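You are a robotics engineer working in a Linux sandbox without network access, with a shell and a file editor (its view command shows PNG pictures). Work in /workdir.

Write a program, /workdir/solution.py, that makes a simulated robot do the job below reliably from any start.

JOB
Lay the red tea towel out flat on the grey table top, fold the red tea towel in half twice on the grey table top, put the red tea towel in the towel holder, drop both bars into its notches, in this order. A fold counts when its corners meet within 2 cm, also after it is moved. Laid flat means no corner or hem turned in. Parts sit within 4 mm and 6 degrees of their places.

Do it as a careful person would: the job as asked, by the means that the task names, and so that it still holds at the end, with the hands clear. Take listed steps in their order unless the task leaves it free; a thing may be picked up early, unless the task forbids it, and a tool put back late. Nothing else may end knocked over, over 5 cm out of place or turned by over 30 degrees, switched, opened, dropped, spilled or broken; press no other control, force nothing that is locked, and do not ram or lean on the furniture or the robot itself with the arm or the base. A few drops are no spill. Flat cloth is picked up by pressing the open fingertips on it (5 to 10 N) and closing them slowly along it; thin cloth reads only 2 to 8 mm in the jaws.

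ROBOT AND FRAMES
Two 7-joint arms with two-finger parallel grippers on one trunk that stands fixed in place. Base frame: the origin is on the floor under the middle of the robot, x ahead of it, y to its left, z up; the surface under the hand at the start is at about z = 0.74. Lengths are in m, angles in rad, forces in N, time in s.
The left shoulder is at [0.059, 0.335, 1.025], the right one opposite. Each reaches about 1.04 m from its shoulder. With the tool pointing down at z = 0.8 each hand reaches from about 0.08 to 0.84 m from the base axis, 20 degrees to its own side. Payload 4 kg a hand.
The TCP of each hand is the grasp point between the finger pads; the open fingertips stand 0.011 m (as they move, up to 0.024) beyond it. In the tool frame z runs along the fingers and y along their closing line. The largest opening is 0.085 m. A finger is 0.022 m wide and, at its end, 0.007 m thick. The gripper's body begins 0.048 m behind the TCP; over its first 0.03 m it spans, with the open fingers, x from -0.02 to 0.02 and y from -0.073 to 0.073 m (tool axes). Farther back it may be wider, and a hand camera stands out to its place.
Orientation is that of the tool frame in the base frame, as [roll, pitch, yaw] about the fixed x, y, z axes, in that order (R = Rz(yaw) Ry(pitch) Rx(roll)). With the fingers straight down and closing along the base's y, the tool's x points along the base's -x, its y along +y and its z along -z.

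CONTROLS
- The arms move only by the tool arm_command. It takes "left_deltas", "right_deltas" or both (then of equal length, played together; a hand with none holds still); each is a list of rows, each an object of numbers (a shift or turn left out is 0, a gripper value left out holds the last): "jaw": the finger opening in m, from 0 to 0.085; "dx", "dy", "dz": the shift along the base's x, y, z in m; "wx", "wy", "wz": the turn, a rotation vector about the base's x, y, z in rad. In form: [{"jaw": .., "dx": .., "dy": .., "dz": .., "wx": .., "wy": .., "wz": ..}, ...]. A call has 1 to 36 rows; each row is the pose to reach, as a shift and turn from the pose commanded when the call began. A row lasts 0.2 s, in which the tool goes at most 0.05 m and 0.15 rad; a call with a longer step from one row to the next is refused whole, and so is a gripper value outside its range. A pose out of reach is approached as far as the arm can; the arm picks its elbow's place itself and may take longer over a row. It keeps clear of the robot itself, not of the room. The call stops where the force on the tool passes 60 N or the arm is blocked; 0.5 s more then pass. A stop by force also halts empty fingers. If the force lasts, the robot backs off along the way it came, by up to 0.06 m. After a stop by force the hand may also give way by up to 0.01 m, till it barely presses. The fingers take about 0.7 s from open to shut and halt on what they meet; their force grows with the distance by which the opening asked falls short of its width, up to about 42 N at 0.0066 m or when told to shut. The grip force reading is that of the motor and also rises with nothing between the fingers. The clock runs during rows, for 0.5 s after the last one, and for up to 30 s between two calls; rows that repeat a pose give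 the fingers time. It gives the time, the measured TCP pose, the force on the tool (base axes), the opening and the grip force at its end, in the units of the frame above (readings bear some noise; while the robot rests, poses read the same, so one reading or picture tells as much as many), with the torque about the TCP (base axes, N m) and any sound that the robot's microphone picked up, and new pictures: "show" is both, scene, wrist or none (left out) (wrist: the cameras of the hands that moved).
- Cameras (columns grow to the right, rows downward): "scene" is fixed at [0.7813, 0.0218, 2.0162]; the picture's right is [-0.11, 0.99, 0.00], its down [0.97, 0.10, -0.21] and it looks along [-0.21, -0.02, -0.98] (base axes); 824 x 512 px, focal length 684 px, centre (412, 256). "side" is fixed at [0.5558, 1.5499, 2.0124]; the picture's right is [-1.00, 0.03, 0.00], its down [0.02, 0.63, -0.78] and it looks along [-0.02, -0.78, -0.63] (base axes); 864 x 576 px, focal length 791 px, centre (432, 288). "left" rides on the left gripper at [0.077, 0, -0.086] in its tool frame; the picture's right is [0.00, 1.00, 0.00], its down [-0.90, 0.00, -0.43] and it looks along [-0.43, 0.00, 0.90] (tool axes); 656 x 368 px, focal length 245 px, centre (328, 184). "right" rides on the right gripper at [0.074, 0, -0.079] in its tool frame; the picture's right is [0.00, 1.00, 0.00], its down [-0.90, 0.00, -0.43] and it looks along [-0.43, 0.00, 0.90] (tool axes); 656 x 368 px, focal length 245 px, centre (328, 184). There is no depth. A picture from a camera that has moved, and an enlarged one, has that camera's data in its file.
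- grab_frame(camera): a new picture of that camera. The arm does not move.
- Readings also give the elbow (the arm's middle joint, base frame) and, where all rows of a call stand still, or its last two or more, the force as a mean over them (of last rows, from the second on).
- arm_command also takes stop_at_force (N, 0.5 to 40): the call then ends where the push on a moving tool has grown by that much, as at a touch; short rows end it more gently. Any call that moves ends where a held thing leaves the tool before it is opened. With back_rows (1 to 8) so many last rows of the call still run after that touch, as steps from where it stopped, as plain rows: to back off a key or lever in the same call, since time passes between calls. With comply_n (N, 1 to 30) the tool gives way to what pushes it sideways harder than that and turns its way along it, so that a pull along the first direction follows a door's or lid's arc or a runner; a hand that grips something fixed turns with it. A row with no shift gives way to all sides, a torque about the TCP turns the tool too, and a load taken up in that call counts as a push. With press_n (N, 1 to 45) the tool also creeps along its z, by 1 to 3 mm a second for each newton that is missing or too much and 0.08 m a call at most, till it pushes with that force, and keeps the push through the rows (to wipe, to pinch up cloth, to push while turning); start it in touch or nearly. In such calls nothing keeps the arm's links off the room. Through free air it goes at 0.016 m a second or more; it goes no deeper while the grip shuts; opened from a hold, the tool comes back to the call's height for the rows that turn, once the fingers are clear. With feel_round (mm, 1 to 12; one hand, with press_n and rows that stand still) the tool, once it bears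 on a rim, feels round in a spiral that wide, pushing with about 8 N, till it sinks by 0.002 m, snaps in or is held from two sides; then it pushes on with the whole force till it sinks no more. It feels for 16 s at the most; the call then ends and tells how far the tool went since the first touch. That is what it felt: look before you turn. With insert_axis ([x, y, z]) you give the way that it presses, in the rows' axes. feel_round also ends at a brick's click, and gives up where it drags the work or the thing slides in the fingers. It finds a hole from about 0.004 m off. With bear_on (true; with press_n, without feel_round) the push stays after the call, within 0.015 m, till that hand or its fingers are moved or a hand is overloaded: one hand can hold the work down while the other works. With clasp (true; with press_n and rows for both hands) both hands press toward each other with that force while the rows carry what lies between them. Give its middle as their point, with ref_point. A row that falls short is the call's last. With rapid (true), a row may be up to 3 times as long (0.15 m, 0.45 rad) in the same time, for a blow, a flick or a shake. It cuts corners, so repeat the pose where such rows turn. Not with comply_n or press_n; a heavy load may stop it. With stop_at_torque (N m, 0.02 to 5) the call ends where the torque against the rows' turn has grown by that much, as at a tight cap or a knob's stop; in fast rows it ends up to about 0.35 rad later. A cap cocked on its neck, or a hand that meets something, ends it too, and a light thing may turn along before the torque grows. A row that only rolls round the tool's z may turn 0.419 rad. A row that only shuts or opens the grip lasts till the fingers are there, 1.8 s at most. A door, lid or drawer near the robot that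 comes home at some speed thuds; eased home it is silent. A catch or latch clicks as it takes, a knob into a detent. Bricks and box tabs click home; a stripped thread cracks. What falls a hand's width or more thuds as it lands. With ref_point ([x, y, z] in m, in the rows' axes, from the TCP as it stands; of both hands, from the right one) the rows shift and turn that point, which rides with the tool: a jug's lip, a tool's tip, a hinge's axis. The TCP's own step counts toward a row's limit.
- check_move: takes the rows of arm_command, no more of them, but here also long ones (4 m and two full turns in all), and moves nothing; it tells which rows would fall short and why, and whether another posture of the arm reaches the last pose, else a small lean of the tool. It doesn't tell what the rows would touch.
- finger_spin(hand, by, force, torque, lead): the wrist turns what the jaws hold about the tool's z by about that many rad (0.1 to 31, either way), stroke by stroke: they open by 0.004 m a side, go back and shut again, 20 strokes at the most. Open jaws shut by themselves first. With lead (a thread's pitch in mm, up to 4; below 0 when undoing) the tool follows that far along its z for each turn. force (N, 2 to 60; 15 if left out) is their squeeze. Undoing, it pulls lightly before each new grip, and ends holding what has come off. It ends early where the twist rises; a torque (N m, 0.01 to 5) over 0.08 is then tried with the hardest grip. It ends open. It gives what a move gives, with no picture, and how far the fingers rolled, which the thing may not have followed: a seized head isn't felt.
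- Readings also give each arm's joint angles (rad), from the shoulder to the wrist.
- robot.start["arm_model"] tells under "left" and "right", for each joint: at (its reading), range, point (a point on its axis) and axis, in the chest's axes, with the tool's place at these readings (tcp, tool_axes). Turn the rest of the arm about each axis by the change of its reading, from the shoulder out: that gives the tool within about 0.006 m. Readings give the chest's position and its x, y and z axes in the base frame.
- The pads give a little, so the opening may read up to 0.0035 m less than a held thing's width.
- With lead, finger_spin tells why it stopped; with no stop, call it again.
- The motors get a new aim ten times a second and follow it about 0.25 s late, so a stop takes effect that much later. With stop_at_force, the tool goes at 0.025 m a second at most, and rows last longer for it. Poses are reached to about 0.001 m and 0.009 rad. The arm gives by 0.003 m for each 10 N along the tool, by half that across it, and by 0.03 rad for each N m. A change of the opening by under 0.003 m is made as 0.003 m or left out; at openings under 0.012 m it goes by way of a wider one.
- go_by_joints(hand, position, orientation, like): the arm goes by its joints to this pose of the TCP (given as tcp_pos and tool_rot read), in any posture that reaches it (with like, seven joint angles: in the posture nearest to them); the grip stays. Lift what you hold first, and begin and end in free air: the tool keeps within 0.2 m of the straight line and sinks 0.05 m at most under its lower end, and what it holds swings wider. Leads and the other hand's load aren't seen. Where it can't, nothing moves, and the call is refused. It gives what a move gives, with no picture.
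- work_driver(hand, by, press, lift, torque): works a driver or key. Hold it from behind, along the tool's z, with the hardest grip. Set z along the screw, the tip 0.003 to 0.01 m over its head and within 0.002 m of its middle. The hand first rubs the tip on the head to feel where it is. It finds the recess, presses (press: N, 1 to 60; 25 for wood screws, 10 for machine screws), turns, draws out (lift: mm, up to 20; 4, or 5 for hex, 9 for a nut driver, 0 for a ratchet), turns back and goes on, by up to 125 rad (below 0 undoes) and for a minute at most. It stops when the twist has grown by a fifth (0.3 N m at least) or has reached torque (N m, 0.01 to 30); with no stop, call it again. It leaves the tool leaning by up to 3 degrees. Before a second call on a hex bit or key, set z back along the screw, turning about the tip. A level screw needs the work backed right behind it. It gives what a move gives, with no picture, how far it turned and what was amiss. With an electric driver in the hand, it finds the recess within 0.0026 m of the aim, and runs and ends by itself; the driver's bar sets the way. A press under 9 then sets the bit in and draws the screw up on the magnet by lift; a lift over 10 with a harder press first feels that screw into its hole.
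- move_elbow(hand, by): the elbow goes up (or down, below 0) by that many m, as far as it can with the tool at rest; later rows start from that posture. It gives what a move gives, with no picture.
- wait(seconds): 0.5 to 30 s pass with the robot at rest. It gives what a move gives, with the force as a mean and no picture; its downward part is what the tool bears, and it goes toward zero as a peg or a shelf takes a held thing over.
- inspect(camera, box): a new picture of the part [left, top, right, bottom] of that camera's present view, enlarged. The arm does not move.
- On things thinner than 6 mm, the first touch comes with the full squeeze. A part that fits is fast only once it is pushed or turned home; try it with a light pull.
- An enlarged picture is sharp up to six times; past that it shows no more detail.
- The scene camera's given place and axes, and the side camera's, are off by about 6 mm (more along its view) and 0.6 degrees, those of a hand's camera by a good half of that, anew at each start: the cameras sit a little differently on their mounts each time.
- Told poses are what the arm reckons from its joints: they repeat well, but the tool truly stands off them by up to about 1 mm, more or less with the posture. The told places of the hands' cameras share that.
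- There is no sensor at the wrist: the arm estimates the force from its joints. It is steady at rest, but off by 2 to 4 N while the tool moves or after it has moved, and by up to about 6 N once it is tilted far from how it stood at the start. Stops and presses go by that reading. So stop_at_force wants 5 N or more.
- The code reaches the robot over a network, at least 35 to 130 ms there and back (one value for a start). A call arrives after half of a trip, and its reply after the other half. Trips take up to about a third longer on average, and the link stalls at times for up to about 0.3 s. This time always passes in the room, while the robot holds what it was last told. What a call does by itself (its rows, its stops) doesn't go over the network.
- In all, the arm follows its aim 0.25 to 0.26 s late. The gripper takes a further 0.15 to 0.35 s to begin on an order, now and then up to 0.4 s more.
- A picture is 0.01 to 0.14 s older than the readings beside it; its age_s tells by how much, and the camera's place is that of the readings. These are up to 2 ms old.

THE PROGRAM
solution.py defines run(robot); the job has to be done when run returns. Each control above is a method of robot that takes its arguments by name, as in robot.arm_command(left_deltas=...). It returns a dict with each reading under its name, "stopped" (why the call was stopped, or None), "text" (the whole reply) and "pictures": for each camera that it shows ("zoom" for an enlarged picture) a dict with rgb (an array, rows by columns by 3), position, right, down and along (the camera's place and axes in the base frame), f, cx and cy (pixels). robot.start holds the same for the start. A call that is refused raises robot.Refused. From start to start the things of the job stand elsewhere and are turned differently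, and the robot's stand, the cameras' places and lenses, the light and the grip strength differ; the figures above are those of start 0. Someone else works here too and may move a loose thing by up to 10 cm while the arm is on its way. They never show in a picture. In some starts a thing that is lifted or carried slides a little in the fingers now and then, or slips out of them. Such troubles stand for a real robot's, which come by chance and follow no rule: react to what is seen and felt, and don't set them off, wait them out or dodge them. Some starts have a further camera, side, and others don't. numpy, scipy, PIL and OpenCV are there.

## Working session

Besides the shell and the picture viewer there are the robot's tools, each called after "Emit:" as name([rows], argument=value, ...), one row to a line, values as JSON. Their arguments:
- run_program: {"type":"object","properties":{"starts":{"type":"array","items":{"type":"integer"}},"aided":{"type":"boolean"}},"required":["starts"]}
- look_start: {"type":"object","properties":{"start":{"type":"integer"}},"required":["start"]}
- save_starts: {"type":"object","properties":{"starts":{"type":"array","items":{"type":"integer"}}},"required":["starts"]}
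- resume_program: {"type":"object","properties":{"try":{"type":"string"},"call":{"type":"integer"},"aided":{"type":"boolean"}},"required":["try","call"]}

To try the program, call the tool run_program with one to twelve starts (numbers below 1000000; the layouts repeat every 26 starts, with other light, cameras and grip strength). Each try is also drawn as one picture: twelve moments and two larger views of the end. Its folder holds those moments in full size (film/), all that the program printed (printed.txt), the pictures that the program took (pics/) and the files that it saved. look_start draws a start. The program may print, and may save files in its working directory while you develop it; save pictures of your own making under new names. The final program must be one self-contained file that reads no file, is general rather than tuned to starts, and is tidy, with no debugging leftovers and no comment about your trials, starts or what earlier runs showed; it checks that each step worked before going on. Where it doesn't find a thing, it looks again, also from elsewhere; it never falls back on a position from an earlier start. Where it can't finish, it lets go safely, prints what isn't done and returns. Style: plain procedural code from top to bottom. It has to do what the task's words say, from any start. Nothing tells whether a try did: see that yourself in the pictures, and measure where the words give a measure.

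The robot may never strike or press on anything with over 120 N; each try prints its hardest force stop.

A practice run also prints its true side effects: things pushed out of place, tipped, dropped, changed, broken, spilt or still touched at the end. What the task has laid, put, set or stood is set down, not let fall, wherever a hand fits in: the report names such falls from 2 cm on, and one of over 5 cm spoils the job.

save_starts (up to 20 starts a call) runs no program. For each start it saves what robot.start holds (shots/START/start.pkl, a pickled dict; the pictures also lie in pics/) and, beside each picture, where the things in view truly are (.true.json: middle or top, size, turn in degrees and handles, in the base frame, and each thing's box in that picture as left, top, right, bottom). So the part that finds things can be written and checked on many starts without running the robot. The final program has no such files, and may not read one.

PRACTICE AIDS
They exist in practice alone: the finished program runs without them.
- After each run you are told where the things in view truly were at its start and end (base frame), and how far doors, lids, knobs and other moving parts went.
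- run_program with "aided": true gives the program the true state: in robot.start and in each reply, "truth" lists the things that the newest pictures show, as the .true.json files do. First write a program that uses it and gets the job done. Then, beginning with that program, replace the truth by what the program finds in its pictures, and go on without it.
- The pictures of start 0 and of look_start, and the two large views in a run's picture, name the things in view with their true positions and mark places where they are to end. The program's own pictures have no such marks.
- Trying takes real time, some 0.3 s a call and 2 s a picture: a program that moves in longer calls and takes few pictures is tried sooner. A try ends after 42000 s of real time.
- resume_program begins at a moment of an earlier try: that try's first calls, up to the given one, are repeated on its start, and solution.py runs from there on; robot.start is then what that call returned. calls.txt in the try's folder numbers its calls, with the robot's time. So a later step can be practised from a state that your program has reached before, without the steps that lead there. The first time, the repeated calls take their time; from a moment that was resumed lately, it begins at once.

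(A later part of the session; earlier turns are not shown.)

```bash
cd /workdir; cat fold.py main.py
```

```text
# ---------------------------------------------------------------- folding

def pinch_ridge(spots, closing, gap, base=0.0):
    """Presses both fingertips of each hand on the cloth and shuts them evenly, so that a ridge rises at its spot."""
    goals = {}
    for hand, xy in spots.items():
        yaw = pick_yaw(hand, at(xy, 0.0), closing, near=side_yaw(hand))
        lean = level_lean(hand, xy, yaw)
        if lean is None:
            raise Retry("the towel is out of reach")
        low = 0.008 - finger_short(gap) + 0.011 * math.sin(norm(lean))
        goals[hand] = [{"tip": at(xy, base + height), "yaw": yaw, "lean": lean, "jaw": gap} for height in (0.06, 0.02, low)]
    move(goals, speed=0.18)
    play({h: [{**S[h], "jaw": gap * k} for k in [1.0] * 6 + list(np.linspace(1, 0, 8)[1:]) + [0.0]] for h in spots}, press_n=8)
    st("shut")


def strip_y():
    """Where along y the doubled towel is laid: as near the robot's middle as the table, the holder and the bars allow."""
    return np.clip(-0.1, S["table"]["right"] + LONG / 2 + 0.03, S["table"]["left"] - LONG / 2 - 0.04)


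def first_fold(box):
    """Lifts the flat towel by its long middle line, so that it hangs doubled, and draws it in over the table's edge."""
    middle, way, table = box["middle"], box["way"], S["table"]
    for inset, gap in ((0.016, 0.034), (0.022, 0.04), (0.016, 0.03)):
        pinch_ridge({h: middle + SIDE[h] * way * (box["length"] / 2 - inset) for h in HANDS}, across(way), gap)
        if lifts(HANDS):
            break
    else:
        raise Retry("the towel's middle cannot be pinched")
    span, y = norm(S["left"]["tip"] - S["right"]["tip"]), strip_y()
    move({h: {**goal, "yaw": side_yaw(h)} for h, goal in pair(middle[0], 0.21, span - 0.006, y).items()}, speed=0.15); st("hang")
    check_hold(*HANDS)
    draw_in(span - 0.003, SHORT / 2, table["front"] + SHORT / 2 - 0.01, 0.01, y)
    let_go(jaw=0.014)


def corner_near(view, guess, u, v):
    """The corner of the outline near guess whose two edges face along u and v."""
    if view is not None:
        inside = guess - 0.045 * u - 0.025 * v
        inside = inside + u * (edge_from(view, inside, u, 0.008) - 0.022)
        corner = inside + 0.022 * u + v * edge_from(view, inside, v, 0.01)
        if norm(corner - guess) < 0.03:
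            return corner
    raise Retry("the towel is not where it was")


def corners_of(box):
    """The outline's corners: those behind along the box's way, then those ahead, each with the one on its left first."""
    sides = [(end * box["way"], side * across(box["way"])) for end in (-1, 1) for side in (1, -1)]
    return np.array([corner_near(box["view"], box["middle"] + (u * box["length"] + v * box["breadth"]) / 2, u, v) for u, v in sides])


def take_end(corner, way):
    """Pinches the right end of the first fold with the right hand; gives how far from the fold's edge it holds."""
    out, yaw = -across(way), heading(way) + math.pi
    for depth in (0.024, 0.03, 0.036):
        pic = look({"right": {**over("right", corner + END_INSET * way, yaw, 0.24, 0.2), "jaw": 0.06}, "left": park("left", corner[1] + LONG / 2)})["right"]
        view = cloth_view([pic], corner - 0.13, corner + 0.13, 0.006)
        log("corner", corner, corner_near(view, corner, -way, out)); show("fold", view, pics=[pic])
        corner = corner_near(view, corner, -way, out)
        pinch({"right": (corner + END_INSET * way, -out, depth, yaw)})
        if lifts(["right"]):
            return depth
    raise Retry("the doubled towel is not firmly held")


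def take_flap(way, hem_length):
    """Swings the held end over like a door, so that its loose corners hang free, and takes those by their faces with the left hand."""
    out, start = -across(way), S["right"]["tip"][:2]
    legs = [{"tip": at(start + ahead * way - back * out, height), "yaw": heading(way) + math.pi - angle, "lean": lean * way} for ahead, back, height, angle, lean in SWING]
    sag = 0.285 + 0.455 * (reach_lean("right", legs[-1]["tip"], legs[-1]["lean"]) @ way)
    corner = legs[-1]["tip"] + np.r_[hem_length * math.sin(sag) * way - 0.008 * out, -hem_length * math.cos(sag)]
    hem, inward, fingers = (np.r_[-math.sin(a) * way, math.cos(a)] for a in (sag - 0.12, sag - 0.12 + math.pi / 2, 0.5 + math.pi / 2))
    grip = {"yaw": heading(way) + 0.35, "lean": (0.5 - math.pi / 2) * way, "jaw": 0.085}
    move({"right": legs[:3]}, speed=0.15)
    middle = corner + 0.08 * hem + 0.012 * np.r_[out, 0.0]
    move({"right": legs[3:], "left": [{}, {**grip, "tip": middle - 0.1 * fingers}]}, speed=0.15, hold=1); krel("flap", corner); snaps("flap")
    for depth in (0.03, 0.042):
        check_hold("right")
        move({"left": [{"tip": middle + depth * inward - 0.075 * fingers, "jaw": 0.085}, {"tip": middle + depth * inward}]}, speed=0.12, hold=1); krel("in", corner); snaps("in")
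        move({"left": [{"jaw": 0.03}, {}, {"tip": corner + P["off"] * hem + depth * inward}]}, speed=0.08); krel("down", corner)
        move({"left": [{"jaw": 0.0}, {}]}); krel("K", corner); st("K"); snaps("K")
        if width("left") > FIRM:
            return depth
        move({"left": [{"jaw": 0.085}, {}, {}]})
    raise Retry("the hanging corners are not firmly held")


def held_depth(pic, planned):
    """How far the hem lies behind the left hand's fingertips, as the right hand's camera sees it."""
    x, z = np.meshgrid(np.arange(0.014, 0.032, 0.001), np.arange(0.0, 0.06, 0.0005))
    axes, rgb = tool_pose("left")[1], np.asarray(pic["rgb"], np.float32)
    tinted = {**pic, "rgb": np.dstack(tints(rgb, np.ones(rgb.shape[:2], bool)))}
    tint, shown = sample(tinted, tip_of("left") + x[..., None] * axes[:, 0] - z[..., None] * axes[:, 2])
    red, yellow, light = np.moveaxis(tint, -1, 0)
    bare = ndimage.binary_opening((red < np.where(light < -0.9, 0.4, 0.1)) | (yellow > 0.6 * red + 0.06), np.ones((4, 1))) & shown
    depths = z[bare.argmax(0), 0][bare.any(0) & (bare.argmax(0) > 12)]
    log("depths", depths, (tc()[2:] - tip_of("left")) @ axes if "truth" in S else "")
    return float(np.median(depths)) + 0.002 if len(depths) > 6 else planned


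def second_fold(strip):
    """Carries the right end of the doubled towel over in both hands and lays it on the left end; gives the middle of the stack."""
    way, out = strip["way"], -across(strip["way"])
    near_right, far_right, near_left, far_left = corners_of(strip)
    pinched = take_end(far_right, way)
    breadth = (far_right - near_right) @ out
    depth = take_flap(way, breadth - pinched + 0.005)

    def goals(short, heights, tilt, roll=0.0):
        right = at(far_left - (pinched - 0.002) * out - (END_INSET + short) * way, heights[0])
        left = at(near_left + (0.02 + P["off"] - 0.012 * math.cos(roll)) * out - (depth + short) * way, heights[1])
        return {"right": {"tip": right, "yaw": heading(way), "lean": reach_lean("right", right, min(0.3, 2 * short) * way, way if short > 0.1 else None)},
                "left": {"tip": left, "yaw": heading(way) + math.pi / 2 + roll, "lean": 0.17 * out - tilt * way}}

    if P["down"]:
        move(together(goals(0.2, (0.2, 0.19), 0.7, -1.4), goals(0.31, (0.15, 0.14), 0.55, -P["down"])), speed=0.15, hold=1); st("curl"); kin()
        check_hold(*HANDS)
        pics = look(together(goals(0.22, (0.18, 0.18), 0.55, -P["down"] / 2), goals(0.13, (0.145, 0.16), 0.55))); st("level"); kin()
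    else:
        pics = look(goals(0.13, (0.145, 0.16), 0.55)); st("level"); kin()
    check_hold(*HANDS)
    view = cloth_view([pics["left"]], near_left - [0.06, 0.08], np.minimum(near_left + [0.13, 0.06], [2.0, S["table"]["left"]]), 0.008)
    shift = corner_near(view, near_left, way, -out) - near_left
    show("level", view, marks=[near_left, near_left + shift], pics=list(pics.values())); keep("levelr", pics["right"]["rgb"])
    near_left, far_left, depth = near_left + shift, far_left + shift, held_depth(pics["right"], depth)
    log("shift", shift, near_left, "depth", depth)
    move(together(*(goals(short - P["over"], heights, tilt) for short, heights, tilt in LANDING)), speed=0.1); st("landed"); kin()
    check_hold(*HANDS)
    left, right, ahead, aside = S["left"]["tip"], S["right"]["tip"], np.r_[way, 0.0], np.r_[out, 0.0]
    move({"left": [{}, {}, {"jaw": 0.022, "tip": left + 0.006 * UP}, {}, {}, {}, {"tip": left + 0.04 * ahead + 0.012 * UP}, {"tip": at(left + 0.06 * ahead, 0.1)}, park("left", near_left[1] - 0.1)],
          "right": [{"jaw": 0.012, "tip": right + 0.002 * aside + 0.001 * UP}, {}, {}, {}, {}, {}, {"tip": at(right + 0.002 * aside, 0.05)}, {"tip": at(right - 0.03 * ahead, 0.12)}]})
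    st("free")
    return (near_left + far_left) / 2 - way * strip["length"] / 4


def see_stack(hand, middle, way, base=0.0):
    """Looks at the twice folded towel from above; gives the rectangle that fits it."""
    for _ in range(4):
        pic = look({hand: {**over(hand, middle, math.pi + wrap(heading(way) - math.pi / 2, math.pi), 0.32, 0.2), "jaw": 0.085}})[hand]
        view = cloth_view([pic], middle - 0.3, middle + 0.3, base + 0.008)
        if view is None:
            break
        show("stack", view, pics=[pic]); log("gaps", gaps())
        if view["free"].all() and norm(view["middle"] - middle) < 0.04:
            return outline_box(view, way)
        middle = view["middle"]
    raise Retry("the folded towel is not seen whole")


def check_shape(box, length, breadth, slack, what):
    """Makes sure that the outline is a rectangle of about that size, as it is only when the layers lie on each other."""
    sides(box, length, breadth, what)
    if max(abs(box["length"] - length), abs(box["breadth"] - breadth), box["short"] - 0.003, box["spill"] - 0.002) > slack:
        raise Retry("the corners of the %s do not meet" % what)


def trail(hold, course, end, down):
    """Points (xy, course) on which to lead the towel, like a trailer, until it lies straight along down behind end."""
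    axle, path = hold - 0.17 * along(course), []
    while not path or (end - hold) @ along(down) > 0.0025 and len(path) < 250:
        wish = down - math.atan((axle - end) @ across(along(down)) / 0.18)
        hold = hold + 0.005 * along(course + np.clip(3 * wrap(wish - course), -0.6, 0.6))
        course += wrap(heading(hold - axle) - course)
        axle = hold - 0.17 * along(course)
        path.append((hold, course))
    return path[::-6][::-1]


def into_holder(box):
    """Takes the folded towel by the middle of its second fold and leads it over the holder's side wall, its open end trailing."""
    way, holder = box["way"], S["holder"]
    down = holder[2] - math.pi / 2
    edge = box["middle"] + way * edge_from(box["view"], box["middle"], way, 0.015)
    if not pinch({"right": (edge, -way, P["carry"], heading(way) + 1.5 * math.pi)}):
        raise Retry("the folded towel is not firmly held")
    jw("right", "carry")
    end = holder[:2] + along(down) * (box["length"] / 2 - 0.02)
    goals = []
    for i, (xy, course) in enumerate(trail(S["right"]["tip"][:2], heading(way), end, down)):
        height = min(0.03 * (i + 1.5), np.interp(norm(end - xy), [0.0, 0.03, 0.12, 0.2], [0.024, 0.035, 0.065, 0.07]))
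        goals.append({"tip": at(xy, height), "yaw": course + 1.5 * math.pi, "lean": (0.0, 0.0)})
    for part in (goals[:2], goals[2:]):
        if part:
            move({"right": part}, speed=0.12); st("carry"); log("gaps", gaps())
        check_hold("right")
    let_go(["right"], jaw=0.03)


def check_in_holder(length, breadth):
    """Makes sure that the towel lies inside the holder's walls, folded as it was."""
    holder = S["holder"]
    box = see_stack("right", holder[:2], along(holder[2] - math.pi / 2), 0.008); st("in")
    own = (box["view"]["outline"] - holder[:2]) @ np.array([along(holder[2]), across(along(holder[2]))]).T
    if np.any(np.abs(own) > HOLDER / 2 - 0.008):
        raise Retry("the towel does not lie inside the holder")
    check_shape(box, length, breadth, P["slack3"], "towel in the holder")


def fetch_back():
    """Lifts the towel out of the holder or off its wall, if it lies there, and puts it on the free part of the table."""
    for _ in range(4):
        holder, _ = see_holder()
        pic = look({"right": over("right", holder[:2] + [0.0, 0.1], math.pi, 0.44, 0.22)})["right"]
        view = cloth_view([pic], holder[:2] - 0.3, holder[:2] + [0.3, 0.55], 0.015)
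        show("fetch", view)
        if view is None:
            return
        cells = np.argwhere(view["mask"][::4, ::4]) * 4
        points, depth = cells * view["cell"] + view["low"], ndimage.distance_transform_edt(view["mask"])[tuple(cells.T)] * view["cell"]
        beyond = np.max(np.abs((points - holder[:2]) @ np.array([along(holder[2]), across(along(holder[2]))]).T) - HOLDER / 2, axis=1)
        if beyond.min() > 0.0:
            return
        best = np.argmax(np.minimum(depth, 0.03) + np.minimum(np.abs(beyond), 0.06))
        move({"left": park("left", S["table"]["middle"])})
        pinch_ridge({"right": points[best]}, [0.0, 1.0], 0.05, 0.016 if beyond[best] < 0 else 0.006)
        if holds("right"):
            move({"right": {"tip": at(points[best], 0.55)}}, speed=0.15)
        put_down()
# ---------------------------------------------------------------- the job

def find_holder():
    """Finds the holder roughly in the first pictures, or else in new ones with the hands moved aside."""
    pics = [S["now"]["pictures"][name] for name in ("scene", "right", "left")]
    for y in (0.45, 0.15, None):
        for pic in pics:
            if (pose := rough_holder(pic, *EVERYWHERE)) is not None:
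                return pose
        if y is not None:
            pics = list(look({h: {"tip": at([0.4, SIDE[h] * y], 0.4), "yaw": math.pi} for h in HANDS}).values()) + [grab("scene")]
    raise Trouble("the holder is not found")


def table_edges(pics):
    x, y = S["holder"][:2]
    return np.array([table_edge(pics, (0.12, y + 0.26), (x - 0.1, y + 0.7), 0, 1),
                     table_edge(pics, (x - 0.2, y + 0.55), (x + 0.25, y + 1.0), 1, -1)], float)


def set_zone(near, left, right):
    S["wall"] = left - TABLE[1]
    S["table"] = {"near": near, "front": max(near + 0.035, 0.37), "far": near + TABLE[0], "left": left, "right": right,
                  "middle": max((left + right) / 2, right + LONG / 2 + 0.025)}


def find_zone(scene):
    """Finds the table's near and left edges and the room that holder and bars leave; an edge counts once two looks agree on it."""
    x, y = S["holder"][:2]
    seen = [table_edges([scene])]
    near, left = np.where(np.isnan(seen[0]), (x - 0.3, y + 0.8), seen[0])
    set_zone(near, left, y + HOLDER[1] / 2)
    edges = np.full(2, np.nan)
    for step in (0.1, 0.03, 0.17, 0.0):
        seen.append(table_edges(survey_pictures(S["table"]["front"] + step)))
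        edges = np.where(np.isnan(edges) & (np.abs(seen[-1] - seen[:-1]) < 0.035).any(0), seen[-1], edges)
        log("edges", seen[0], seen[-1])
        if not np.isnan(edges).any():
            break
    else:
        raise Trouble("the table's edges are not found")
    xy = S["holder"][:2] - [0.12, 0.0]
    pic = look({"right": over("right", xy, math.pi, 0.47)})["right"]
    pose = rough_holder(pic, xy - 0.4, xy + 0.4)
    S["holder"] = S["holder"] if pose is None else pose
    ends = [bar[1] + abs(math.sin(bar[2])) * BAR / 2 for bar in rough_bars(pic, xy - 0.4, xy + 0.4)]
    set_zone(*edges, max([p[1] for p in box_corners(S["holder"], HOLDER, 0.0)] + ends))
    log("zone", {k: round(float(v), 3) for k, v in S["table"].items()}, S["holder"], np.array(ends))


def find_things():
    """Finds the holder, the table's edges and the free room on the table."""
    for _ in range(3):
        try:
            S["holder"] = find_holder()
            find_zone(S["robot"].start["pictures"]["scene"])
            return
        except Retry as why:
            log("again:", str(why)[:70])
            go_home()
    raise Trouble("the table cannot be looked over")


def stow_towel():
    """Lays the towel flat, folds it twice and puts it in the holder; whenever a check fails, it begins again."""
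    carried = False
    for attempt in range(P["attempts"]):
        try:
            if carried:
                let_go(["right"])
                fetch_back()
                carried = False
            if attempt:
                recover()
            flat = lay_flat(); log("FLAT")
            length, breadth = flat["length"] / 2, flat["breadth"] / 2
            first_fold(flat); log("FOLD1")
            strip = measure(survey(), 0.004)
            check_shape(strip, flat["length"] + 0.001, breadth, P["slack1"], "first fold")
            middle = second_fold(strip); log("FOLD2")
            down = along(see_holder()[0][2] - math.pi / 2)
            stack = see_stack("right", middle, down); st("stack")
            check_shape(stack, length, breadth, P["slack2"], "second fold")
            carried = True
            into_holder(stack); log("IN")
            check_in_holder(length, breadth)
            return
        except Retry as why:
            log("AGAIN:", str(why)[:70])
    raise Trouble("the folds did not come right")


def clear_hands():
    """Sets down what a hand still holds, and takes both hands clear of the things."""
    try:
        if "table" in S and any(holds(hand) for hand in HANDS):
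            recover()
        move({h: {"tip": at(S[h]["tip"], max(0.25, S[h]["tip"][2] - TOP)), "jaw": 0.06} for h in HANDS})
    except Retry:
        go_home()


def run(robot):
    S.update(robot=robot, arms=robot.start["arm_model"]); begin(robot)
    note(robot.start)
    for hand in HANDS:
        read_hand(hand)
    steps = [(find_things, "finding the things"), (stow_towel, "laying, folding and stowing the towel"), (drop_bars, "dropping the bars into their notches")]
    try:
        while steps:
            steps[0][0]()
            steps.pop(0)
        print("The towel lies folded in the holder, and both bars sit in their notches."); log("BARS")
    except (Trouble, Retry) as why:
        print("Not done: %s (%s)." % ("; ".join(name for _, name in steps), why)); log("TROUBLE", why)
    clear_hands()
    st("end"); log("gaps", gaps(), truth_of("towel holder"), truth_of("dark wooden bar"))
```

```bash
cd /workdir; cat find.py bars.py dev.py; cat tools/build.py
```

```text
# ---------------------------------------------------------------- finding the table, the holder and the bars

def ramp(values, zero, one):
    return np.clip((values - zero) / (one - zero), 0.0, 1.0)


def looks_like(rgb, shown):
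    """How much each place looks like the table, the holder's pale wood and a bar's dark wood, from 0 to 1."""
    red, yellow, light = tints(rgb, shown)
    return {"table": ramp(np.hypot(red, yellow), 0.13, 0.07) * ramp(np.abs(light), 0.7, 0.45),
            "holder": ramp(yellow, 0.08, 0.42) * ramp(red, 0.8, 0.6),
            "bar": ramp(red, 0.07, 0.19) * ramp(red, 0.95, 0.75) * ramp(light, -0.05, -0.3) * ramp(yellow - 0.5 * red, 0.25, 0.15) * ramp(yellow - 0.3 * red, -0.03, 0.03)}


def table_edge(pics, low, high, axis, sign):
    """Where between low and high the grey top begins (sign 1) or ends (sign -1) along x (axis 0) or y (axis 1); None if not seen."""
    cell, steps, seen = 0.002, 0.0, 0.0
    for pic in pics:
        rgb, shown = from_above(pic, low, high, 0.0, cell)
        if shown.sum() > 500:
            rgb = cv2.blur(rgb, (7, 1) if axis == 0 else (1, 7))
            grey, plain = looks_like(rgb, shown)["table"] > 0.3, tints(rgb, shown)[0] < 0.4
            tone, grey, plain, shown = (np.moveaxis(a, axis, 0)[::-sign] for a in (np.log(rgb + 6.0), grey, plain, shown))
            shown = ndimage.binary_erosion(shown[:-4] & shown[4:], np.ones((1, 9)))
            change = np.minimum(np.linalg.norm(tone[4:] - tone[:-4], axis=2), 0.15)
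            steps, seen = steps + (change * (shown & grey[:-4] & plain[4:])).sum(1), seen + shown.sum(1)
    rows = np.arange(low[axis], high[axis], cell)[::-sign][2:-2]
    step = steps / np.maximum(seen, 100) * np.ones(len(rows))
    sharp = np.flatnonzero(step > max(0.05, 0.7 * step.max()))
    return float(np.mean(rows[sharp[sharp < sharp[0] + 5]])) if len(sharp) else None


def best_match(pic, kind, low, high, height, shape, ring, angles):
    """Candidates (score, x, y, angle), the best first, for a filled rectangle of that kind with a clear ring round it."""
    cell = 0.004
    if "table" in S:
        low, high = np.maximum(low, [S["table"]["near"] - 0.03, S["wall"] - 0.01]), np.minimum(high, [S["table"]["far"] + 0.01, S["table"]["left"] + 0.02])
    rgb, shown = from_above(pic, low, high, height, cell)
    likeness = looks_like(cv2.GaussianBlur(rgb, (0, 0), 0.5), shown)[kind].astype(np.float32)
    field = np.where(shown, likeness - 0.5, 0.0).astype(np.float32)
    reach = np.arange(-(k := int(norm(shape) / 2 / cell) + 8), k + 1) * cell
    x, y = np.meshgrid(reach, reach, indexing="ij")
    scores = []
    for angle in angles:
        out = np.maximum(np.abs(x * math.cos(angle) + y * math.sin(angle)) - shape[0] / 2, np.abs(y * math.cos(angle) - x * math.sin(angle)) - shape[1] / 2)
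        inside, outside = (out < 0) & (out > -0.012), (out > 0.004) & (out < 0.004 + ring)
        scores.append(cv2.filter2D(field, -1, (inside / inside.sum() - outside / outside.sum()).astype(np.float32), borderType=cv2.BORDER_CONSTANT))
    score, turned = np.max(scores, 0), np.argmax(scores, 0)
    peaks = np.argwhere((score == ndimage.maximum_filter(score, 7)) & (score > 0.3))
    return sorted(((score[i, j], low[0] + i * cell, low[1] + j * cell, angles[turned[i, j]]) for i, j in peaks), reverse=True)


def placed(pose, points):
    """Points given in a thing's own axes, in the base frame."""
    return pose[:2] + np.outer(points[:, 0], along(pose[2])) + np.outer(points[:, 1], across(along(pose[2])))


def fit_edges(pic, kind, pose, model):
    """Refines a pose (x, y, angle, height of the foot) by edge points (u, v, top, bottom, outward u, outward v); None if they don't fit."""
    pose, model, eye = np.array(pose, float), np.array(model, float), np.array(pic["position"])
    rgb, shown = from_above(pic, pose[:2] - 0.3, pose[:2] + 0.3, 0.0, 0.004)
    for reach in (0.021, 0.006, 0.003):
        steps = np.arange(-reach - 0.003, reach + 0.0031, 0.00025)
        points, normals = placed(pose, model), placed(np.r_[0.0, 0.0, pose[2]], model[:, 4:])
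        z = TOP + np.where(np.sum((eye[:2] - points) * normals, 1) < 0, model[:, 2], model[:, 3])
        xy = points[:, None] + steps[:, None] * normals[:, None]
        colours, free = sample(pic, np.dstack([xy, np.broadcast_to(z[:, None] + pose[3], xy.shape[:2])]))
        like = looks_like(np.vstack([colours.reshape(-1, 3), rgb[shown]]), np.r_[np.zeros(free.size, bool), np.ones(shown.sum(), bool)])
        like = like[kind][:free.size].reshape(free.shape)
        slope = np.abs(ndimage.gaussian_filter1d(colours[..., 0] - colours[..., 2], 3, axis=1, order=1, mode="nearest"))
        edge = (slope / (np.median(slope.max(1)) + 1e-6))[:, 12:-12] * ramp(like[:, :-24] - like[:, 24:], 0.1, 0.4)
        edge *= free[:, :-24] & free[:, 24:]
        good = edge.max(1) > 0.35
        if min(np.sum(good & (model[:, 4:] @ side > 0.5)) for side in ((1, 0), (-1, 0), (0, 1), (0, -1))) < 3:
            return None
        rays = ((points + steps[12:-12][edge.argmax(1)][:, None] * normals - eye[:2]) / (eye[2] - z - pose[3])[:, None])[good]

        def misfit(p):
            return np.sum((eye[:2] + rays * (eye[2] - z[good] - p[3])[:, None] - placed(p, model[good])) * normals[good], 1)

        fit = optimize.least_squares(misfit, pose, loss="soft_l1" if reach > 0.01 else "cauchy", f_scale=0.0006)
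        pose = fit.x
    S["fit"] = (kind, int(good.sum()), len(good), round(float(np.median(np.abs(fit.fun))), 5))
    return pose if np.median(np.abs(fit.fun)) < 0.0012 and good.mean() > 0.35 else None


def rough_holder(pic, low, high):
    """The holder's pose (x, y, angle of its short sides, 0), or None."""
    found = best_match(pic, "holder", low, high, RIM, HOLDER, 0.016, np.radians(np.arange(-45, 46, 3)))
    return np.r_[found[0][1:], 0.0] if found else None


def exact_holder(pic, pose):
    clear = [v for v in np.linspace(-0.156, 0.156, 53) if abs(abs(v) - NOTCH_AT - 0.003) > 0.032]
    model = [(s * HOLDER[0] / 2, v, RIM, 0.0, s, 0) for s in (-1, 1) for v in clear]
    model += [(u, s * HOLDER[1] / 2, RIM, 0.0, 0, s) for s in (-1, 1) for u in np.linspace(-0.11, 0.11, 25)]
    return fit_edges(pic, "holder", pose, model)


def rough_bars(pic, low, high):
    """The poses (x, y, angle, height of the foot) of the bars that the picture shows, the plainest first."""
    found, bars, eye = [], [], np.array(pic["position"])
    for foot in (0.0, 0.02, NOTCH_FLOOR - 0.004, 0.055):
        matches = best_match(pic, "bar", low, high, foot + CAP / 2, (BAR, SHAFT), 0.008, np.radians(np.arange(-88, 91, 2)))
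        found += [(*match, foot) for match in matches]

    def differ(a, b):
        sight = [(p[:2] - eye[:2]) * (eye[2] - TOP) / (eye[2] - TOP - p[3]) for p in (a, b)]
        return abs((sight[0] - sight[1]) @ across(along(b[2]))) > 0.02 or abs(wrap(a[2] - b[2], math.pi)) > 0.4

    for score, *pose in sorted(found, reverse=True):
        if score > 0.42 and all(differ(np.array(pose), bar) for bar in bars):
            bars.append(np.array(pose))
    return bars[:2]


def exact_bar(pic, pose):
    model = [(u, s * SHAFT / 2, (CAP + SHAFT) / 2, (CAP - SHAFT) / 2, 0, s) for s in (-1, 1) for u in np.linspace(-0.105, 0.105, 12)]
    model += [(s * BAR / 2, v, CAP - 0.001, 0.001, s, 0) for s in (-1, 1) for v in np.linspace(-0.007, 0.007, 10)]
    return fit_edges(pic, "bar", pose, model)
# ---------------------------------------------------------------- the bars

def box_corners(pose, size, height):
    """The corners of a level rectangle round a pose."""
    return [at(p, height) for p in placed(pose, np.array([[-1, -1], [-1, 1], [1, 1], [1, -1]]) * size / 2)]


def see_holder():
    """Measures the holder from above with the right hand's camera; gives its pose and the enlarged picture."""
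    for tries in range(5):
        guess = S["holder"]
        jaw = 0.0 if holds("right") else 0.085
        pic = look({"right": {**over("right", guess[:2], math.pi, 0.44 + 0.02 * tries, 0.22), "jaw": jaw}})["right"]
        pose = rough_holder(pic, guess[:2] - 0.35, guess[:2] + 0.35)
        if pose is not None and norm(pose[:2] - guess[:2]) < 0.025:
            pic = enlarged("right", pic, box_corners(pose, HOLDER + (0.13, 0.08), RIM))
            exact = exact_holder(pic, pose)
            keep("holder", pic["rgb"]); dump("holder", pic); log("holder", pose, exact is not None and exact.round(4).tolist(), S.get("fit"), truth_of("towel holder"))
            if exact is not None:
                S["holder"] = np.r_[exact[:3], 0.0]
                return S["holder"], pic
        elif pose is None:
            pose = rough_holder(grab("scene"), *EVERYWHERE)
        S["holder"] = guess if pose is None else pose
    raise Trouble("the holder is not found")


def notch_line(holder, side):
    """The pose of a bar that sits in the holder's left (side 1) or right (side -1) pair of notches."""
    return np.r_[holder[:2] + side * NOTCH_AT * across(along(holder[2])), holder[2], NOTCH_FLOOR - (CAP - SHAFT) / 2]


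def lies_on(bar, line):
    return norm(bar[:2] - line[:2]) < 0.05 and abs((bar[:2] - line[:2]) @ across(along(line[2]))) < 0.015 and abs(wrap(bar[2] - line[2], math.pi)) < 0.1


def shows_bar(pic, line):
    """Whether the picture shows a bar's dark wood along most of the line."""
    low, cell = line[:2] - 0.2, 0.002
    likeness = looks_like(*from_above(pic, low, low + 0.4, line[3] + (CAP + SHAFT) / 2, cell))["bar"]
    spots = placed(line, np.outer(np.linspace(-0.13, 0.13, 53), [1.0, 0.0]))
    return ndimage.map_coordinates(likeness, ((spots - low) / cell).T, order=1).mean() > 0.3


def sits(bar, line):
    """Whether a measured bar lies where a seated one does."""
    if bar is None:
        return False
    off = np.r_[(bar - line)[:2] @ turn([0, 0, line[2]])[:2, :2], wrap(bar[2] - line[2], math.pi), bar[3] - line[3]]
    log("seated?", off.round(4).tolist(), S.get("fit"))
    return bool(np.all(np.abs(off) < [0.003, 0.004, 0.025, 0.005]))


def loose_bars(holder, taken):
    """Yields rough poses of bars that are not in their notches, looking in one place after the other."""
    for offset in ((-0.2, 0.0), (0.0, 0.0), None, (-0.1, 0.25), (0.2, 0.0)):
        if offset is None:
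            bars = rough_bars(grab("scene"), *EVERYWHERE)
        else:
            xy = holder[:2] + offset
            bars = rough_bars(look({"right": {**over("right", xy, math.pi, 0.4), "jaw": 0.05}})["right"], xy - 0.35, xy + 0.35)
        log("bars at", offset, [b.round(3).tolist() for b in bars])
        yield from (bar for bar in sorted(bars, key=lambda b: (b[3] < 0.03, b[0])) if not any(lies_on(bar, line) for line in taken))


def see_bar(guess):
    """Measures a bar from close above; None if it is not there."""
    for _ in range(3):
        yaw = math.pi + wrap(guess[2] + math.pi / 2, math.pi)
        pic = look({"right": {**over("right", guess[:2], yaw, guess[3] + 0.24, 0.1), "jaw": 0.05}})["right"]
        bars = rough_bars(pic, guess[:2] - 0.28, guess[:2] + 0.28)
        bar = min(bars, key=lambda b: norm(b[:2] - guess[:2]) + 2 * abs((b[:2] - guess[:2]) @ across(along(guess[2]))), default=None)
        if bar is None:
            return None
        if norm(bar[:2] - guess[:2]) < 0.025:
            pic = enlarged("right", pic, box_corners(bar, np.array([BAR + 0.07, 0.12]), bar[3]))
            exact = exact_bar(pic, bar)
            keep("bar", pic["rgb"]); dump("bar", pic); log("bar", bar, exact is not None and exact.round(4).tolist(), S.get("fit"), truth_of("dark wooden bar"))
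            if exact is not None:
                return np.r_[exact[:3], exact[3] if exact[3] > 0.006 else 0.0]
        guess = bar
    return None


def bar_grip(pose, yaw, offset, pitch, lift=0.0):
    """The hand's goal on a bar's shaft, so far from its middle and leaning along it by pitch."""
    tip = at(pose[:2] + offset * along(yaw), pose[3] + CAP / 2 + lift) + (0.008 - 0.008 * abs(pitch)) * tool_axes(yaw, pitch * along(yaw))[:, 2]
    return {"tip": tip, "yaw": yaw, "lean": pitch * along(yaw)}


def plan_grip(bar, line, holder):
    """Yaws at the bar and at its notches, offset and pitch with which the arm reaches both and the fingers clear the prongs."""
    prongs = placed(holder, np.array([(u * HOLDER[0] / 2, v * NOTCH_AT + w) for u in (-1, 1) for v in (-1, 1) for w in (-0.02, 0.0, 0.02)]))
    plans = []
    for yaws in ((wrap(bar[2], math.pi) + i * math.pi, line[2] + j * math.pi) for i in range(3) for j in range(3)):
        for offset in np.linspace(-0.06, 0.06, 13):
            near = np.abs((prongs - bar[:2] - offset * along(yaws[0])) @ np.array([along(yaws[0]), across(along(yaws[0]))]).T)
            touches = np.any((near[:, 0] < 0.026) & (near[:, 1] < 0.054))
            for pitch in np.linspace(-0.5, 0.5, 11):
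                plans.append((abs(offset) * 8 + abs(pitch) + touches + 0.05 * abs(yaws[0] - yaws[1]) + 0.1 * abs(yaws[1] - math.pi), *yaws, offset, pitch))
    for _, first, second, offset, pitch in sorted(plans):
        goals = [bar_grip(pose, yaw, offset, pitch, lift) for pose, yaw in ((bar, first), (line, second)) for lift in (0.0, 0.08)]
        spans = [posture("right", g["tip"], tool_axes(g["yaw"], g["lean"])) for g in goals]
        if all(0.277 < s < 0.71 and b < 1.88 for s, b in spans) and all(yaw_room("right", g["tip"], g["yaw"]) > 0.3 for g in goals):
            return first, second, offset, pitch
    raise Retry("a bar is out of reach")


def lower(goal):
    """Lowers the right hand gently to its goal; gives by how much something keeps it higher."""
    move({"right": goal}, speed=0.02, stop_at_force=6)
    return tip_of("right")[2] - goal["tip"][2]


def check_bar_held():
    if not SHAFT - 0.005 < width("right") < SHAFT + 0.002:
        raise Retry("the bar is not in the hand")


def rise(height):
    move({"right": {"tip": at(S["right"]["tip"], max(height, S["right"]["tip"][2] - TOP))}})


def set_bar(bar, side):
    """Takes a bar and lowers it into a pair of notches, shifting it lengthwise if an end cap lands on the prongs."""
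    line = notch_line(S["holder"], side)
    first, second, offset, pitch = plan_grip(bar, line, S["holder"])
    log("plan", first, second, offset, pitch)
    move({"right": [{**bar_grip(bar, first, offset, pitch, 0.09), "jaw": 0.026}, bar_grip(bar, first, offset, pitch, 0.025)]})
    if lower(bar_grip(bar, first, offset, pitch)) > 0.005:
        raise Retry("the fingers met something beside the bar")
    move({"right": [{"jaw": 0.0}, {}, {}, {}]})
    check_bar_held()
    carry = CARRY - line[3]
    move({"right": [bar_grip(bar, first, offset, pitch, max(0.01, CARRY - bar[3])), bar_grip(line, second, offset, pitch, carry)]}, speed=0.12)
    check_bar_held()
    line = notch_line(see_holder()[0], side)
    second += wrap(line[2] - second, math.pi)
    move({"right": [bar_grip(line, second, offset, pitch, carry), bar_grip(line, second, offset, pitch, 0.032)]}, speed=0.12)
    check_bar_held()
    heights = []
    for shift in (0.0, 0.003, -0.003, 0.006, -0.006, 0.01, -0.01, 0.0):
        goal = bar_grip(line, second, offset + shift, pitch)
        if heights:
            move({"right": [{"tip": S["right"]["tip"] + 0.005 * UP}, {"tip": goal["tip"] + (heights[-1] + 0.005) * UP}]})
        heights.append(lower(goal)); log("shift", shift, "high", heights[-1])
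        if heights[-1] < max(0.007, heights[0] - 0.006):
            return


def drop_bars():
    """Goes on until the pictures show a bar seated in each pair of notches."""
    for _ in range(8):
        try:
            holder, pic = see_holder()
            lines = {side: notch_line(holder, side) for side in (-1, 1)}
            taken = [side for side, line in lines.items() if shows_bar(pic, line)]
            seated = [side for side, line in lines.items() if len(taken) == 2 and (sits(exact_bar(pic, line), line) or sits(see_bar(line), line))]
            log("seated", seated, "taken", taken)
            if len(seated) == 2:
                return
            side = next(s for s in lines if s not in (seated if len(taken) == 2 else taken))
            others = [lines[s] for s in taken if s != side]
            guesses = [lines[side]] if side in taken else loose_bars(holder, others)
            bar = next((b for b in map(see_bar, guesses) if b is not None and not any(lies_on(b, line) for line in others)), None)
            if bar is None:
                raise Retry("no loose bar is seen")
            set_bar(bar, side)
        except (Retry, Trouble) as why:
            log("again:", str(why)[:70])
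            if holds("right"):
                lower({"tip": at(S["right"]["tip"], 0.003)})
        move({"right": [{"jaw": 0.026}, {}, {}, {}]})
        rise(0.14)
    raise Trouble("the bars are not both in their notches")
import time, pickle, os, re
T0=time.time()
START=int(re.search(r'start(\d+)',os.getcwd()).group(1)) if 'start' in os.getcwd() else -1
def log(*a):
    with open('log.txt','a') as f: print(*[np.round(x,3).tolist() if isinstance(x,np.ndarray) else round(x,4) if isinstance(x,float) else x for x in a],file=f)
def begin(robot):
    S['robot']=robot; note(robot.start); S['arms']=robot.start['arm_model']
    for h in HANDS: read_hand(h)
    S['cams']=dict(robot.start.get('pictures') or {}); log(P)
def cam(name):
    if name not in S['cams']:
        S['cams'][name]=note(S['robot'].grab_frame(camera=name))['pictures'][name]
    return S['cams'][name]
def thing(name,key=None):
    return [t for t in S['truth'] if t['name']==name and (key is None or key in t)]
def tc(): return np.array(thing('red tea towel')[0]['own_corners'])
def st(tag):
    n=S['now']; t=thing('red tea towel') if 'truth' in S else None
    log(f"[{tag}] t={n['time_s']} real={time.time()-T0:.0f}", *(f"{h[0]}:{np.round(tip_of(h),3).tolist()} y{math.degrees(S[h]['yaw']):.0f} w={n[h+'_width']} F={n[h+'_contact_force']}" for h in HANDS))
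    if t and tag[0]!='_': log('      ',t[0]['own_corners'],t[0]['lies_open'],t[0]['top_z'], {k:v for k,v in t[0].items() if k not in ('name','centre','corners','top_z','own_corners','lies_open','box')} or '')
NS=[0]
def keep(tag,rgb):
    NS[0]+=1; cv2.imwrite(f'v{NS[0]:02d}_{tag}.jpg',np.clip(rgb,0,255).astype(np.uint8)[...,::-1],[cv2.IMWRITE_JPEG_QUALITY,90])
def zoom(name,c,r,tag=None):
    if name=='side' and 'side' not in S['cams']: name='scene'
    pic=cam(name); u=project(pic,c); k=pic['f']*r/((np.array(c)-pic['position'])@pic['along']); h,w=pic['rgb'].shape[:2]
    b=[max(0,u[0]-k*w/h),max(0,u[1]-k),min(w,u[0]+k*w/h),min(h,u[1]+k)]
    try: p=note(S['robot'].inspect(camera=name,box=[int(x) for x in b]))['pictures']['zoom']
    except Exception as e: log('zoom failed',e); return None
    if tag: keep(tag,p['rgb'])
    return p
def snap(name,tag=None):
    p=note(S['robot'].grab_frame(camera=name))['pictures'][name]
    if tag: keep(tag,p['rgb'])
    return p
def draw(view,tips=(),marks=()):
    im=np.ascontiguousarray(np.clip(view['rgb'],0,255).astype(np.uint8)); im[~view['known']]//=3
    P=lambda p:tuple(int(round(x)) for x in ((np.asarray(p)[:2]-view['low'])/view['cell'])[::-1])
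    for p,f in zip(view['outline'][::2],view['free'][::2]): cv2.circle(im,P(p),0,(0,255,0) if f else (255,0,255))
    for t in tips:
        for e in t['edges']: cv2.line(im,P(t['point']),P(t['point']+0.03*e),(0,0,255),1)
        cv2.putText(im,f"{math.degrees(t['angle']):.0f} b{t['blunt']*1000:.0f} w{t['weave']:.1f} {t['runs'][0]*100:.0f}/{t['runs'][1]*100:.0f}",(min(P(t['point'])[0],im.shape[1]-140),P(t['point'])[1]),0,0.45,(0,255,255) if t['clean'] else (255,255,0),1)
    for m in marks: cv2.circle(im,P(m),4,(0,255,255),1)
    return im
def show(tag,view,tips=(),marks=(),pics=None):
    if view is None: log('no view',tag); return
    if 'truth' in S and thing('red tea towel'): marks=list(marks)+list(tc())
    keep(tag,draw(view,tips,marks))
    if pics: pickle.dump((pics,S.get('truth')),open(f'v{NS[0]:02d}_{tag}.pkl','wb'))
def jaws(h,tag):
    if not P.get('jaws'): return
    p=note(S['robot'].inspect(camera=h,box=[228,150,428,262]))['pictures']['zoom']; keep(tag+h[0],p['rgb'])
P=dict(over=0.0025,tries=14,attempts=3,slack1=0.009,slack2=0.012,slack3=0.02,jaws=0,cap=510)
def jw(h,tag): keep(tag,note(S['robot'].inspect(camera=h,box=[218,126,438,250]))['pictures']['zoom']['rgb'])
def set_table(tb):
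    near=tb[0]-0.345; S['wall']=tb[1]-0.499
    S['table']=dict(right=tb[1]-0.134,near=near,far=tb[0]+0.345,left=tb[1]+0.499,middle=tb[1]+0.183,front=max(near+0.035,0.37))
def gaps():
    if 'truth' not in S or not thing('red tea towel'): return ''
    c=tc(); return np.round([norm(c[i]-c[j]) for i,j in ((0,1),(3,2),(0,3),(1,2),(0,2),(1,3))],3)
def truth_of(name):
    return [(t['centre'],t['yaw'],t.get('tilt')) for t in thing(name,'centre')] if 'truth' in S else ''
def dump(tag,pic):
    pickle.dump((pic,S.get('truth')),open(f'v{NS[0]:02d}_{tag}.pkl','wb'))
def restore(robot,folder,jaws=None):
    import ast
    S['robot']=robot; note(robot.start); S['cams']={}; S['arms']=robot.start.get('arm_model') or pickle.load(open('/workdir/shots/13/start.pkl','rb'))['arm_model']
    for h in HANDS:
        read_hand(h); S[h]['jaw']=0.0 if width(h)<0.012 else None
    lines=open(f'/workdir/runs/{folder}/log.txt').read().split('\n')
    z=[l for l in lines if l.startswith('zone')][0]
    S['table']=ast.literal_eval(z[5:z.index('}')+1]); S['holder']=np.array(ast.literal_eval(z[z.index('}')+2:z.index(']')+1]))
    S['wall']=S['table']['left']-TABLE[1]
    m=[np.array(ast.literal_eval(l[6:l.index(']')+1])) for l in lines if l.startswith('mount')]
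    if m: S['mount']=dict(zip(HANDS,m)); S['calibrated']=True
    with open('log.txt','a') as f:
        print(z,file=f)
        for l in lines:
            if l.startswith('mount'): print(l,file=f)
TR=[]
def trace(rows,options):
    if S['now']['time_s']>P['cap']: P['cap']=1e9; raise Trouble('time cap')
    n=S['now']; TR.append((rows,{k:v for k,v in options.items()},{k:v for k,v in n.items() if k.endswith(('angles','elbow','tcp_pos','tool_rot')) or k=='time_s'}))
    pickle.dump(TR,open('joints.pkl','wb'))
def watch(hand,course):
    low,high=np.transpose(S['arms'][hand]['range']); room=np.minimum(course-low,high-course).min(0); w=wall_gap(hand,course)
    if room.min()<0.05 or w<0.03: log('   watch',hand,'joint',int(room.argmin())+1,float(room.min()),'wall',float(w))
def on_plane(pic, pixels, z):
    px = np.asarray(pixels, float)
    ray = pic["along"] + ((px[..., :1] - pic["cx"]) * pic["right"] + (px[..., 1:] - pic["cy"]) * pic["down"]) / pic["f"]
    return pic["position"] + ray * (z - pic["position"][2]) / ray[..., 2:]
def sides(box,length,breadth,what):
    try: c=corners_of(box); w=box['way']
    except Retry: return
    log('SIDES',what,np.array([length,breadth]),'len l/r',np.array([(c[2]-c[0])@w,(c[3]-c[1])@w])-length,'br behind/ahead',np.array([(c[0]-c[1])@across(w),(c[2]-c[3])@across(w)])-breadth,gaps(),tc() if 'truth' in S and thing('red tea towel') else '')
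BATCH=[0,1,2,3,5,7,8,11,13,14,16,18]
V=BATCH.index(START) if START in BATCH else 0
P.update(off=0.0,over=0.006,down=(0,0,0,1.3)[V%4],curl=((0.044,0.27),(0.038,0.0))[V%2],tipup=(0.033,0.033,0.03)[V%3],curl_lays=((1,),(0,1),(1,))[V//4],carry=(0.02,0.027,0.034)[(V+V//3)%3])
def kin():
    if P.get('fake') or 'truth' not in S or not thing('red tea towel'): return
    c=tc(); k=c[np.argsort(-c[:,2])[:2]] if S['left']['tip'][2]>0.8 else c[np.argsort(np.linalg.norm(c-S['left']['tip'],axis=1))[:4]]
    log('   in tool',((k-tip_of('left'))@tool_pose('left')[1]*1000).round().astype(int).tolist())
def sidelook(tag):
    c=tc().mean(0)
    for yaw,d,h,tilt in ((math.pi,0.07,0.035,1.1),):
        pic=look({'left':[{'tip':at(c[:2]+[0,0.12],0.12),'jaw':0.085},{'tip':at(c[:2]+[-0.03,d],h+0.04),'yaw':yaw,'lean':(0,-tilt)}]})['left']
        z=enlarged('left',pic,c+np.array([[-.03,.02,-.02],[.08,-.06,.03],[-.03,-.06,.03],[.08,.02,-.02]])); keep(tag,z['rgb']); dump(tag,z)
def saved_view(folder):
    import glob
    pics,_=pickle.load(open(sorted(glob.glob(f'/workdir/runs/{folder}/v*_measure.pkl'))[-1],'rb')); return zone_view(pics,0.004)
def snaps(tag,hands=('left',)):
    if P.get('fake') or not P.get('jaws'): return
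    for h in hands:
        p=snap(h,tag+h[0]); dump(tag+h[0],p)
def kpair():
    c=tc(); return c[np.argsort(np.linalg.norm(c-S['right']['tip'],axis=1))[:2]]
def krel(tag,guess):
    if P.get('fake') or 'truth' not in S or not thing('red tea towel'): return
    k=kpair(); log(tag,'K-guess',k[0]-guess,k[1]-guess,'lean',S['right']['lean'])
def curl_left():
    P['curls']=P.get('curls',0)+1; return P['curls']<=len(P['curl_lays'])+1
import sys
src=''.join(open(f'/workdir/{f}.py').read().rstrip('\n')+'\n\n\n' for f in ('core','find','cloth','fold','bars','main','dev'))
open('/workdir/solution.py','w').write(src.rstrip('\n')+'\n')
```

```bash
cd /workdir; cat tools/brief.py; for s in 1; do python3 tools/brief.py keep077/077_start$s | sed 's/<off[^>]*>//g' | cut -c1-2500; ls keep077/077_start$s | grep jpg | tr '\n' ' '; done
```

```text
import sys,ast,re,numpy as np
for r in sys.argv[1:]:
    L=open(r+'/log.txt').read().split('\n'); print('==',r); out=[]
    for j,l in enumerate(L):
        if l.startswith('['):
            tag=l[1:l.index(']')]; w='/'.join(str(round(float(x)*1000,1)) if float(x)<.02 else '-' for x in re.findall(r'w=([0-9.]+)',l)); t=re.search(r't=([0-9.]+)',l).group(1)
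            if tag in ('survey',): out.append('\n t'+t.split('.')[0])
            elif tag in ('shut','taut','laid','lifted','fold2','hang','end'): out.append(f'{tag}({w})')
        elif l.startswith(('spread','span','hem span','diagonal span')): out.append(l.replace(' ','=').replace('diagonal=span','diag'))
        elif l.startswith(('again','weak','TROUBLE','FLAT','FOLD','IN','BARS','   off')): out.append('<'+l.strip()[:70]+'>')
        elif l.startswith('box'): out.append('box'+' '.join(l.split(']')[1].split()[:5]))
        elif l.startswith('gaps') and (L[j-1].startswith(('FOLD','box')) or 1) and '[' in l: out.append('g'+str([int(x*1000) for x in ast.literal_eval(l[5:l.index(']')+1])]).replace(' ',''))
    print(*out)
== keep077/077_start1

 t15 spread=0.2299 shut(-/2.1) hang(-/2.1) shut(1.6/2.1) <weak> shut(2.3/2.1)   diag=0.5892 taut(2.3/2.1) laid(2.3/2.1) shut(2.3/2.1)   hem=span=0.4387 taut(2.3/2.1) laid(2.3/2.1) 
 t113 spread=0.8123 
 t135 spread=0.8151 shut(2.3/9.7) laid(2.3/9.7) 
 t163 spread=0.9487 shut(2.3/3.2) laid(2.3/3.2) 
 t196 spread=0.8911 shut(2.3/8.7) laid(2.3/8.7) 
 t223 spread=0.953 box89.2 0.4579 0.357 0.0067 0.005 g[345,330,438,434,553,550] box89.3 0.4577 0.3562 0.0068 0.0046 shut(2.3/3.2) laid(2.3/3.2) 
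 t251 spread=0.954 box87.6 0.461 0.354 0.0081 0.0074 g[336,349,434,420,561,533] box87.7 0.4598 0.3535 0.0076 0.007 shut(2.3/9.7) laid(2.3/9.7) 
 t279 spread=0.9541 box90.1 0.4579 0.3577 0.0063 0.005 g[346,334,440,432,553,553] box90.0 0.457 0.3578 0.0075 0.005 shut(-/3.2) hang(-/2.8) shut(2.3/2.8)   diag=0.5776 taut(2.3/2.8) laid(2.3/2.8) shut(2.3/5.5)   hem=span=0.4206 taut(2.3/2.8) laid(2.3/2.8) 
 t366 spread=0.8316 shut(2.3/7.1) laid(2.3/5.3) 
 t392 spread=0.9481 shut(2.3/3.2) laid(2.3/3.2) 
 t425 spread=0.9538 box90.4 0.4591 0.356 0.0077 0.0062 g[337,350,434,413,558,532] box90.6 0.4569 0.3554 0.0068 0.007 shut(2.3/3.2) laid(2.3/3.2) 
 t453 spread=0.9498 box90.9 0.4553 0.358 0.0073 0.006 g[343,331,439,436,555,550] box91.0 0.4551 0.3579 0.0078 0.0054 shut(2.3/3.2) laid(2.3/3.2) 
 t482 spread=0.9524 box90.1 0.458 0.3565 0.0097 0.0052 g[331,349,433,422,561,531] box90.3 0.4561 0.3565 0.0101 0.006 shut(2.3/2.8) laid(2.3/2.8) <TROUBLE time cap> end(-/-) g[327,334,439,434,545,550]
v01_survey.jpg v02_closer.jpg v03_strip.jpg v04_closel.jpg v05_closel.jpg v06_twist.jpg v07_peak.jpg v08_closel.jpg v09_survey.jpg v10_survey.jpg v11_closel.jpg v12_closer.jpg v13_survey.jpg v14_closel.jpg v15_closer.jpg v16_survey.jpg v17_closel.jpg v18_closer.jpg v19_survey.jpg v20_measure.jpg v21_closel.jpg v22_closer.jpg v23_survey.jpg v24_measure.jpg v25_closel.jpg v26_closer.jpg v27_survey.jpg v28_measure.jpg v29_closer.jpg v30_strip.jpg v31_closel.jpg v32_twist.jpg v33_peak.jpg v34_closer.jpg v35_survey.jpg v36_closel.jpg v37_closer.jpg v38_survey.jpg v39_closel.jpg v40_closer.jpg v41_survey.jpg v42_measure.jpg v43_closel.jpg v44_closer.jpg v45_survey.jpg v46_measure.jpg v47_closel.jpg v48_closer.jpg v49_survey.jpg v50_measure.jpg v51_closel.jpg v52_closer.jpg 
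```

```bash
cd /workdir; for s in 5; do python3 tools/brief.py keep077/077_start$s | sed 's/<off[^>]*>//g' | cut -c1-3000; ls keep077/077_start$s | grep jpg | tr '\n' ' '; done
```

```text
== keep077/077_start5

 t11 spread=0.1686 shut(2.1/-) hang(1.7/-) shut(1.7/2.1)   diag=0.5341 taut(1.7/2.1) laid(1.7/2.1) hang(1.7/-) shut(1.7/2.3)   diag=0.5309 taut(1.7/2.3) laid(1.7/2.1) hang(1.7/-) shut(1.7/2.3)   diag=0.5425 taut(1.7/2.3) laid(1.7/2.3) 
 t181 spread=0.5893 shut(2.3/-)  hang(2.1/-) shut(2.1/2.3) diag=0.5924 taut(2.3/2.3) laid(2.1/2.3) shut(2.1/2.3)   hem=span=0.4499 taut(2.3/2.3) laid(2.3/2.3) 
 t265 spread=0.9072 
 t286 spread=0.9181 shut(2.3/2.1) laid(2.3/2.1) 
 t319 spread=0.9171 shut(4.8/6.3) laid(2.3/6.3) 
 t353 spread=0.9212 box88.9 0.4883 0.3237 0.0144 0.0071 g[280,279,482,475,574,533] box89.0 0.4865 0.3224 0.013 0.0075 shut(6.7/3.2) laid(2.7/3.2) 
 t382 spread=0.9263 box87.9 0.4929 0.3232 0.0144 0.0057 g[277,279,481,474,574,531] box88.1 0.4899 0.3216 0.0134 0.006 shut(2.3/3.2) laid(2.3/3.2) 
 t409 spread=0.9346 box87.6 0.4951 0.3239 0.0151 0.0066 g[277,280,489,473,576,535] box87.6 0.4928 0.323 0.0136 0.0073 shut(3.6/3.6) laid(3.6/3.2) 
 t437 spread=0.9382 box90.2 0.4925 0.3264 0.0142 0.006 g[277,297,482,475,574,541] box90.3 0.4918 0.3245 0.0134 0.0066 shut(2.7/-) hang(2.7/-) <again: a place to be looked at is out of reach> 
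 t479 spread=0.2284 shut(2.3/-) hang(2.3/-) <TROUBLE time cap> end(-/-) g[96,140,197,151,141,261]
v01_survey.jpg v02_closel.jpg v03_strip.jpg v04_closer.jpg v05_twist.jpg v06_peak.jpg v07_strip.jpg v08_closer.jpg v09_twist.jpg v10_peak.jpg v11_strip.jpg v12_closer.jpg v13_twist.jpg v14_peak.jpg v15_survey.jpg v16_closel.jpg v17_strip.jpg v18_closer.jpg v19_twist.jpg v20_peak.jpg v21_closer.jpg v22_survey.jpg v23_survey.jpg v24_closel.jpg v25_closer.jpg v26_survey.jpg v27_closel.jpg v28_closer.jpg v29_survey.jpg v30_measure.jpg v31_closel.jpg v32_closer.jpg v33_survey.jpg v34_measure.jpg v35_closel.jpg v36_closer.jpg v37_survey.jpg v38_measure.jpg v39_closel.jpg v40_closer.jpg v41_survey.jpg v42_measure.jpg v43_closel.jpg v44_strip.jpg v45_survey.jpg v46_closel.jpg v47_strip.jpg v48_closer.jpg 
```

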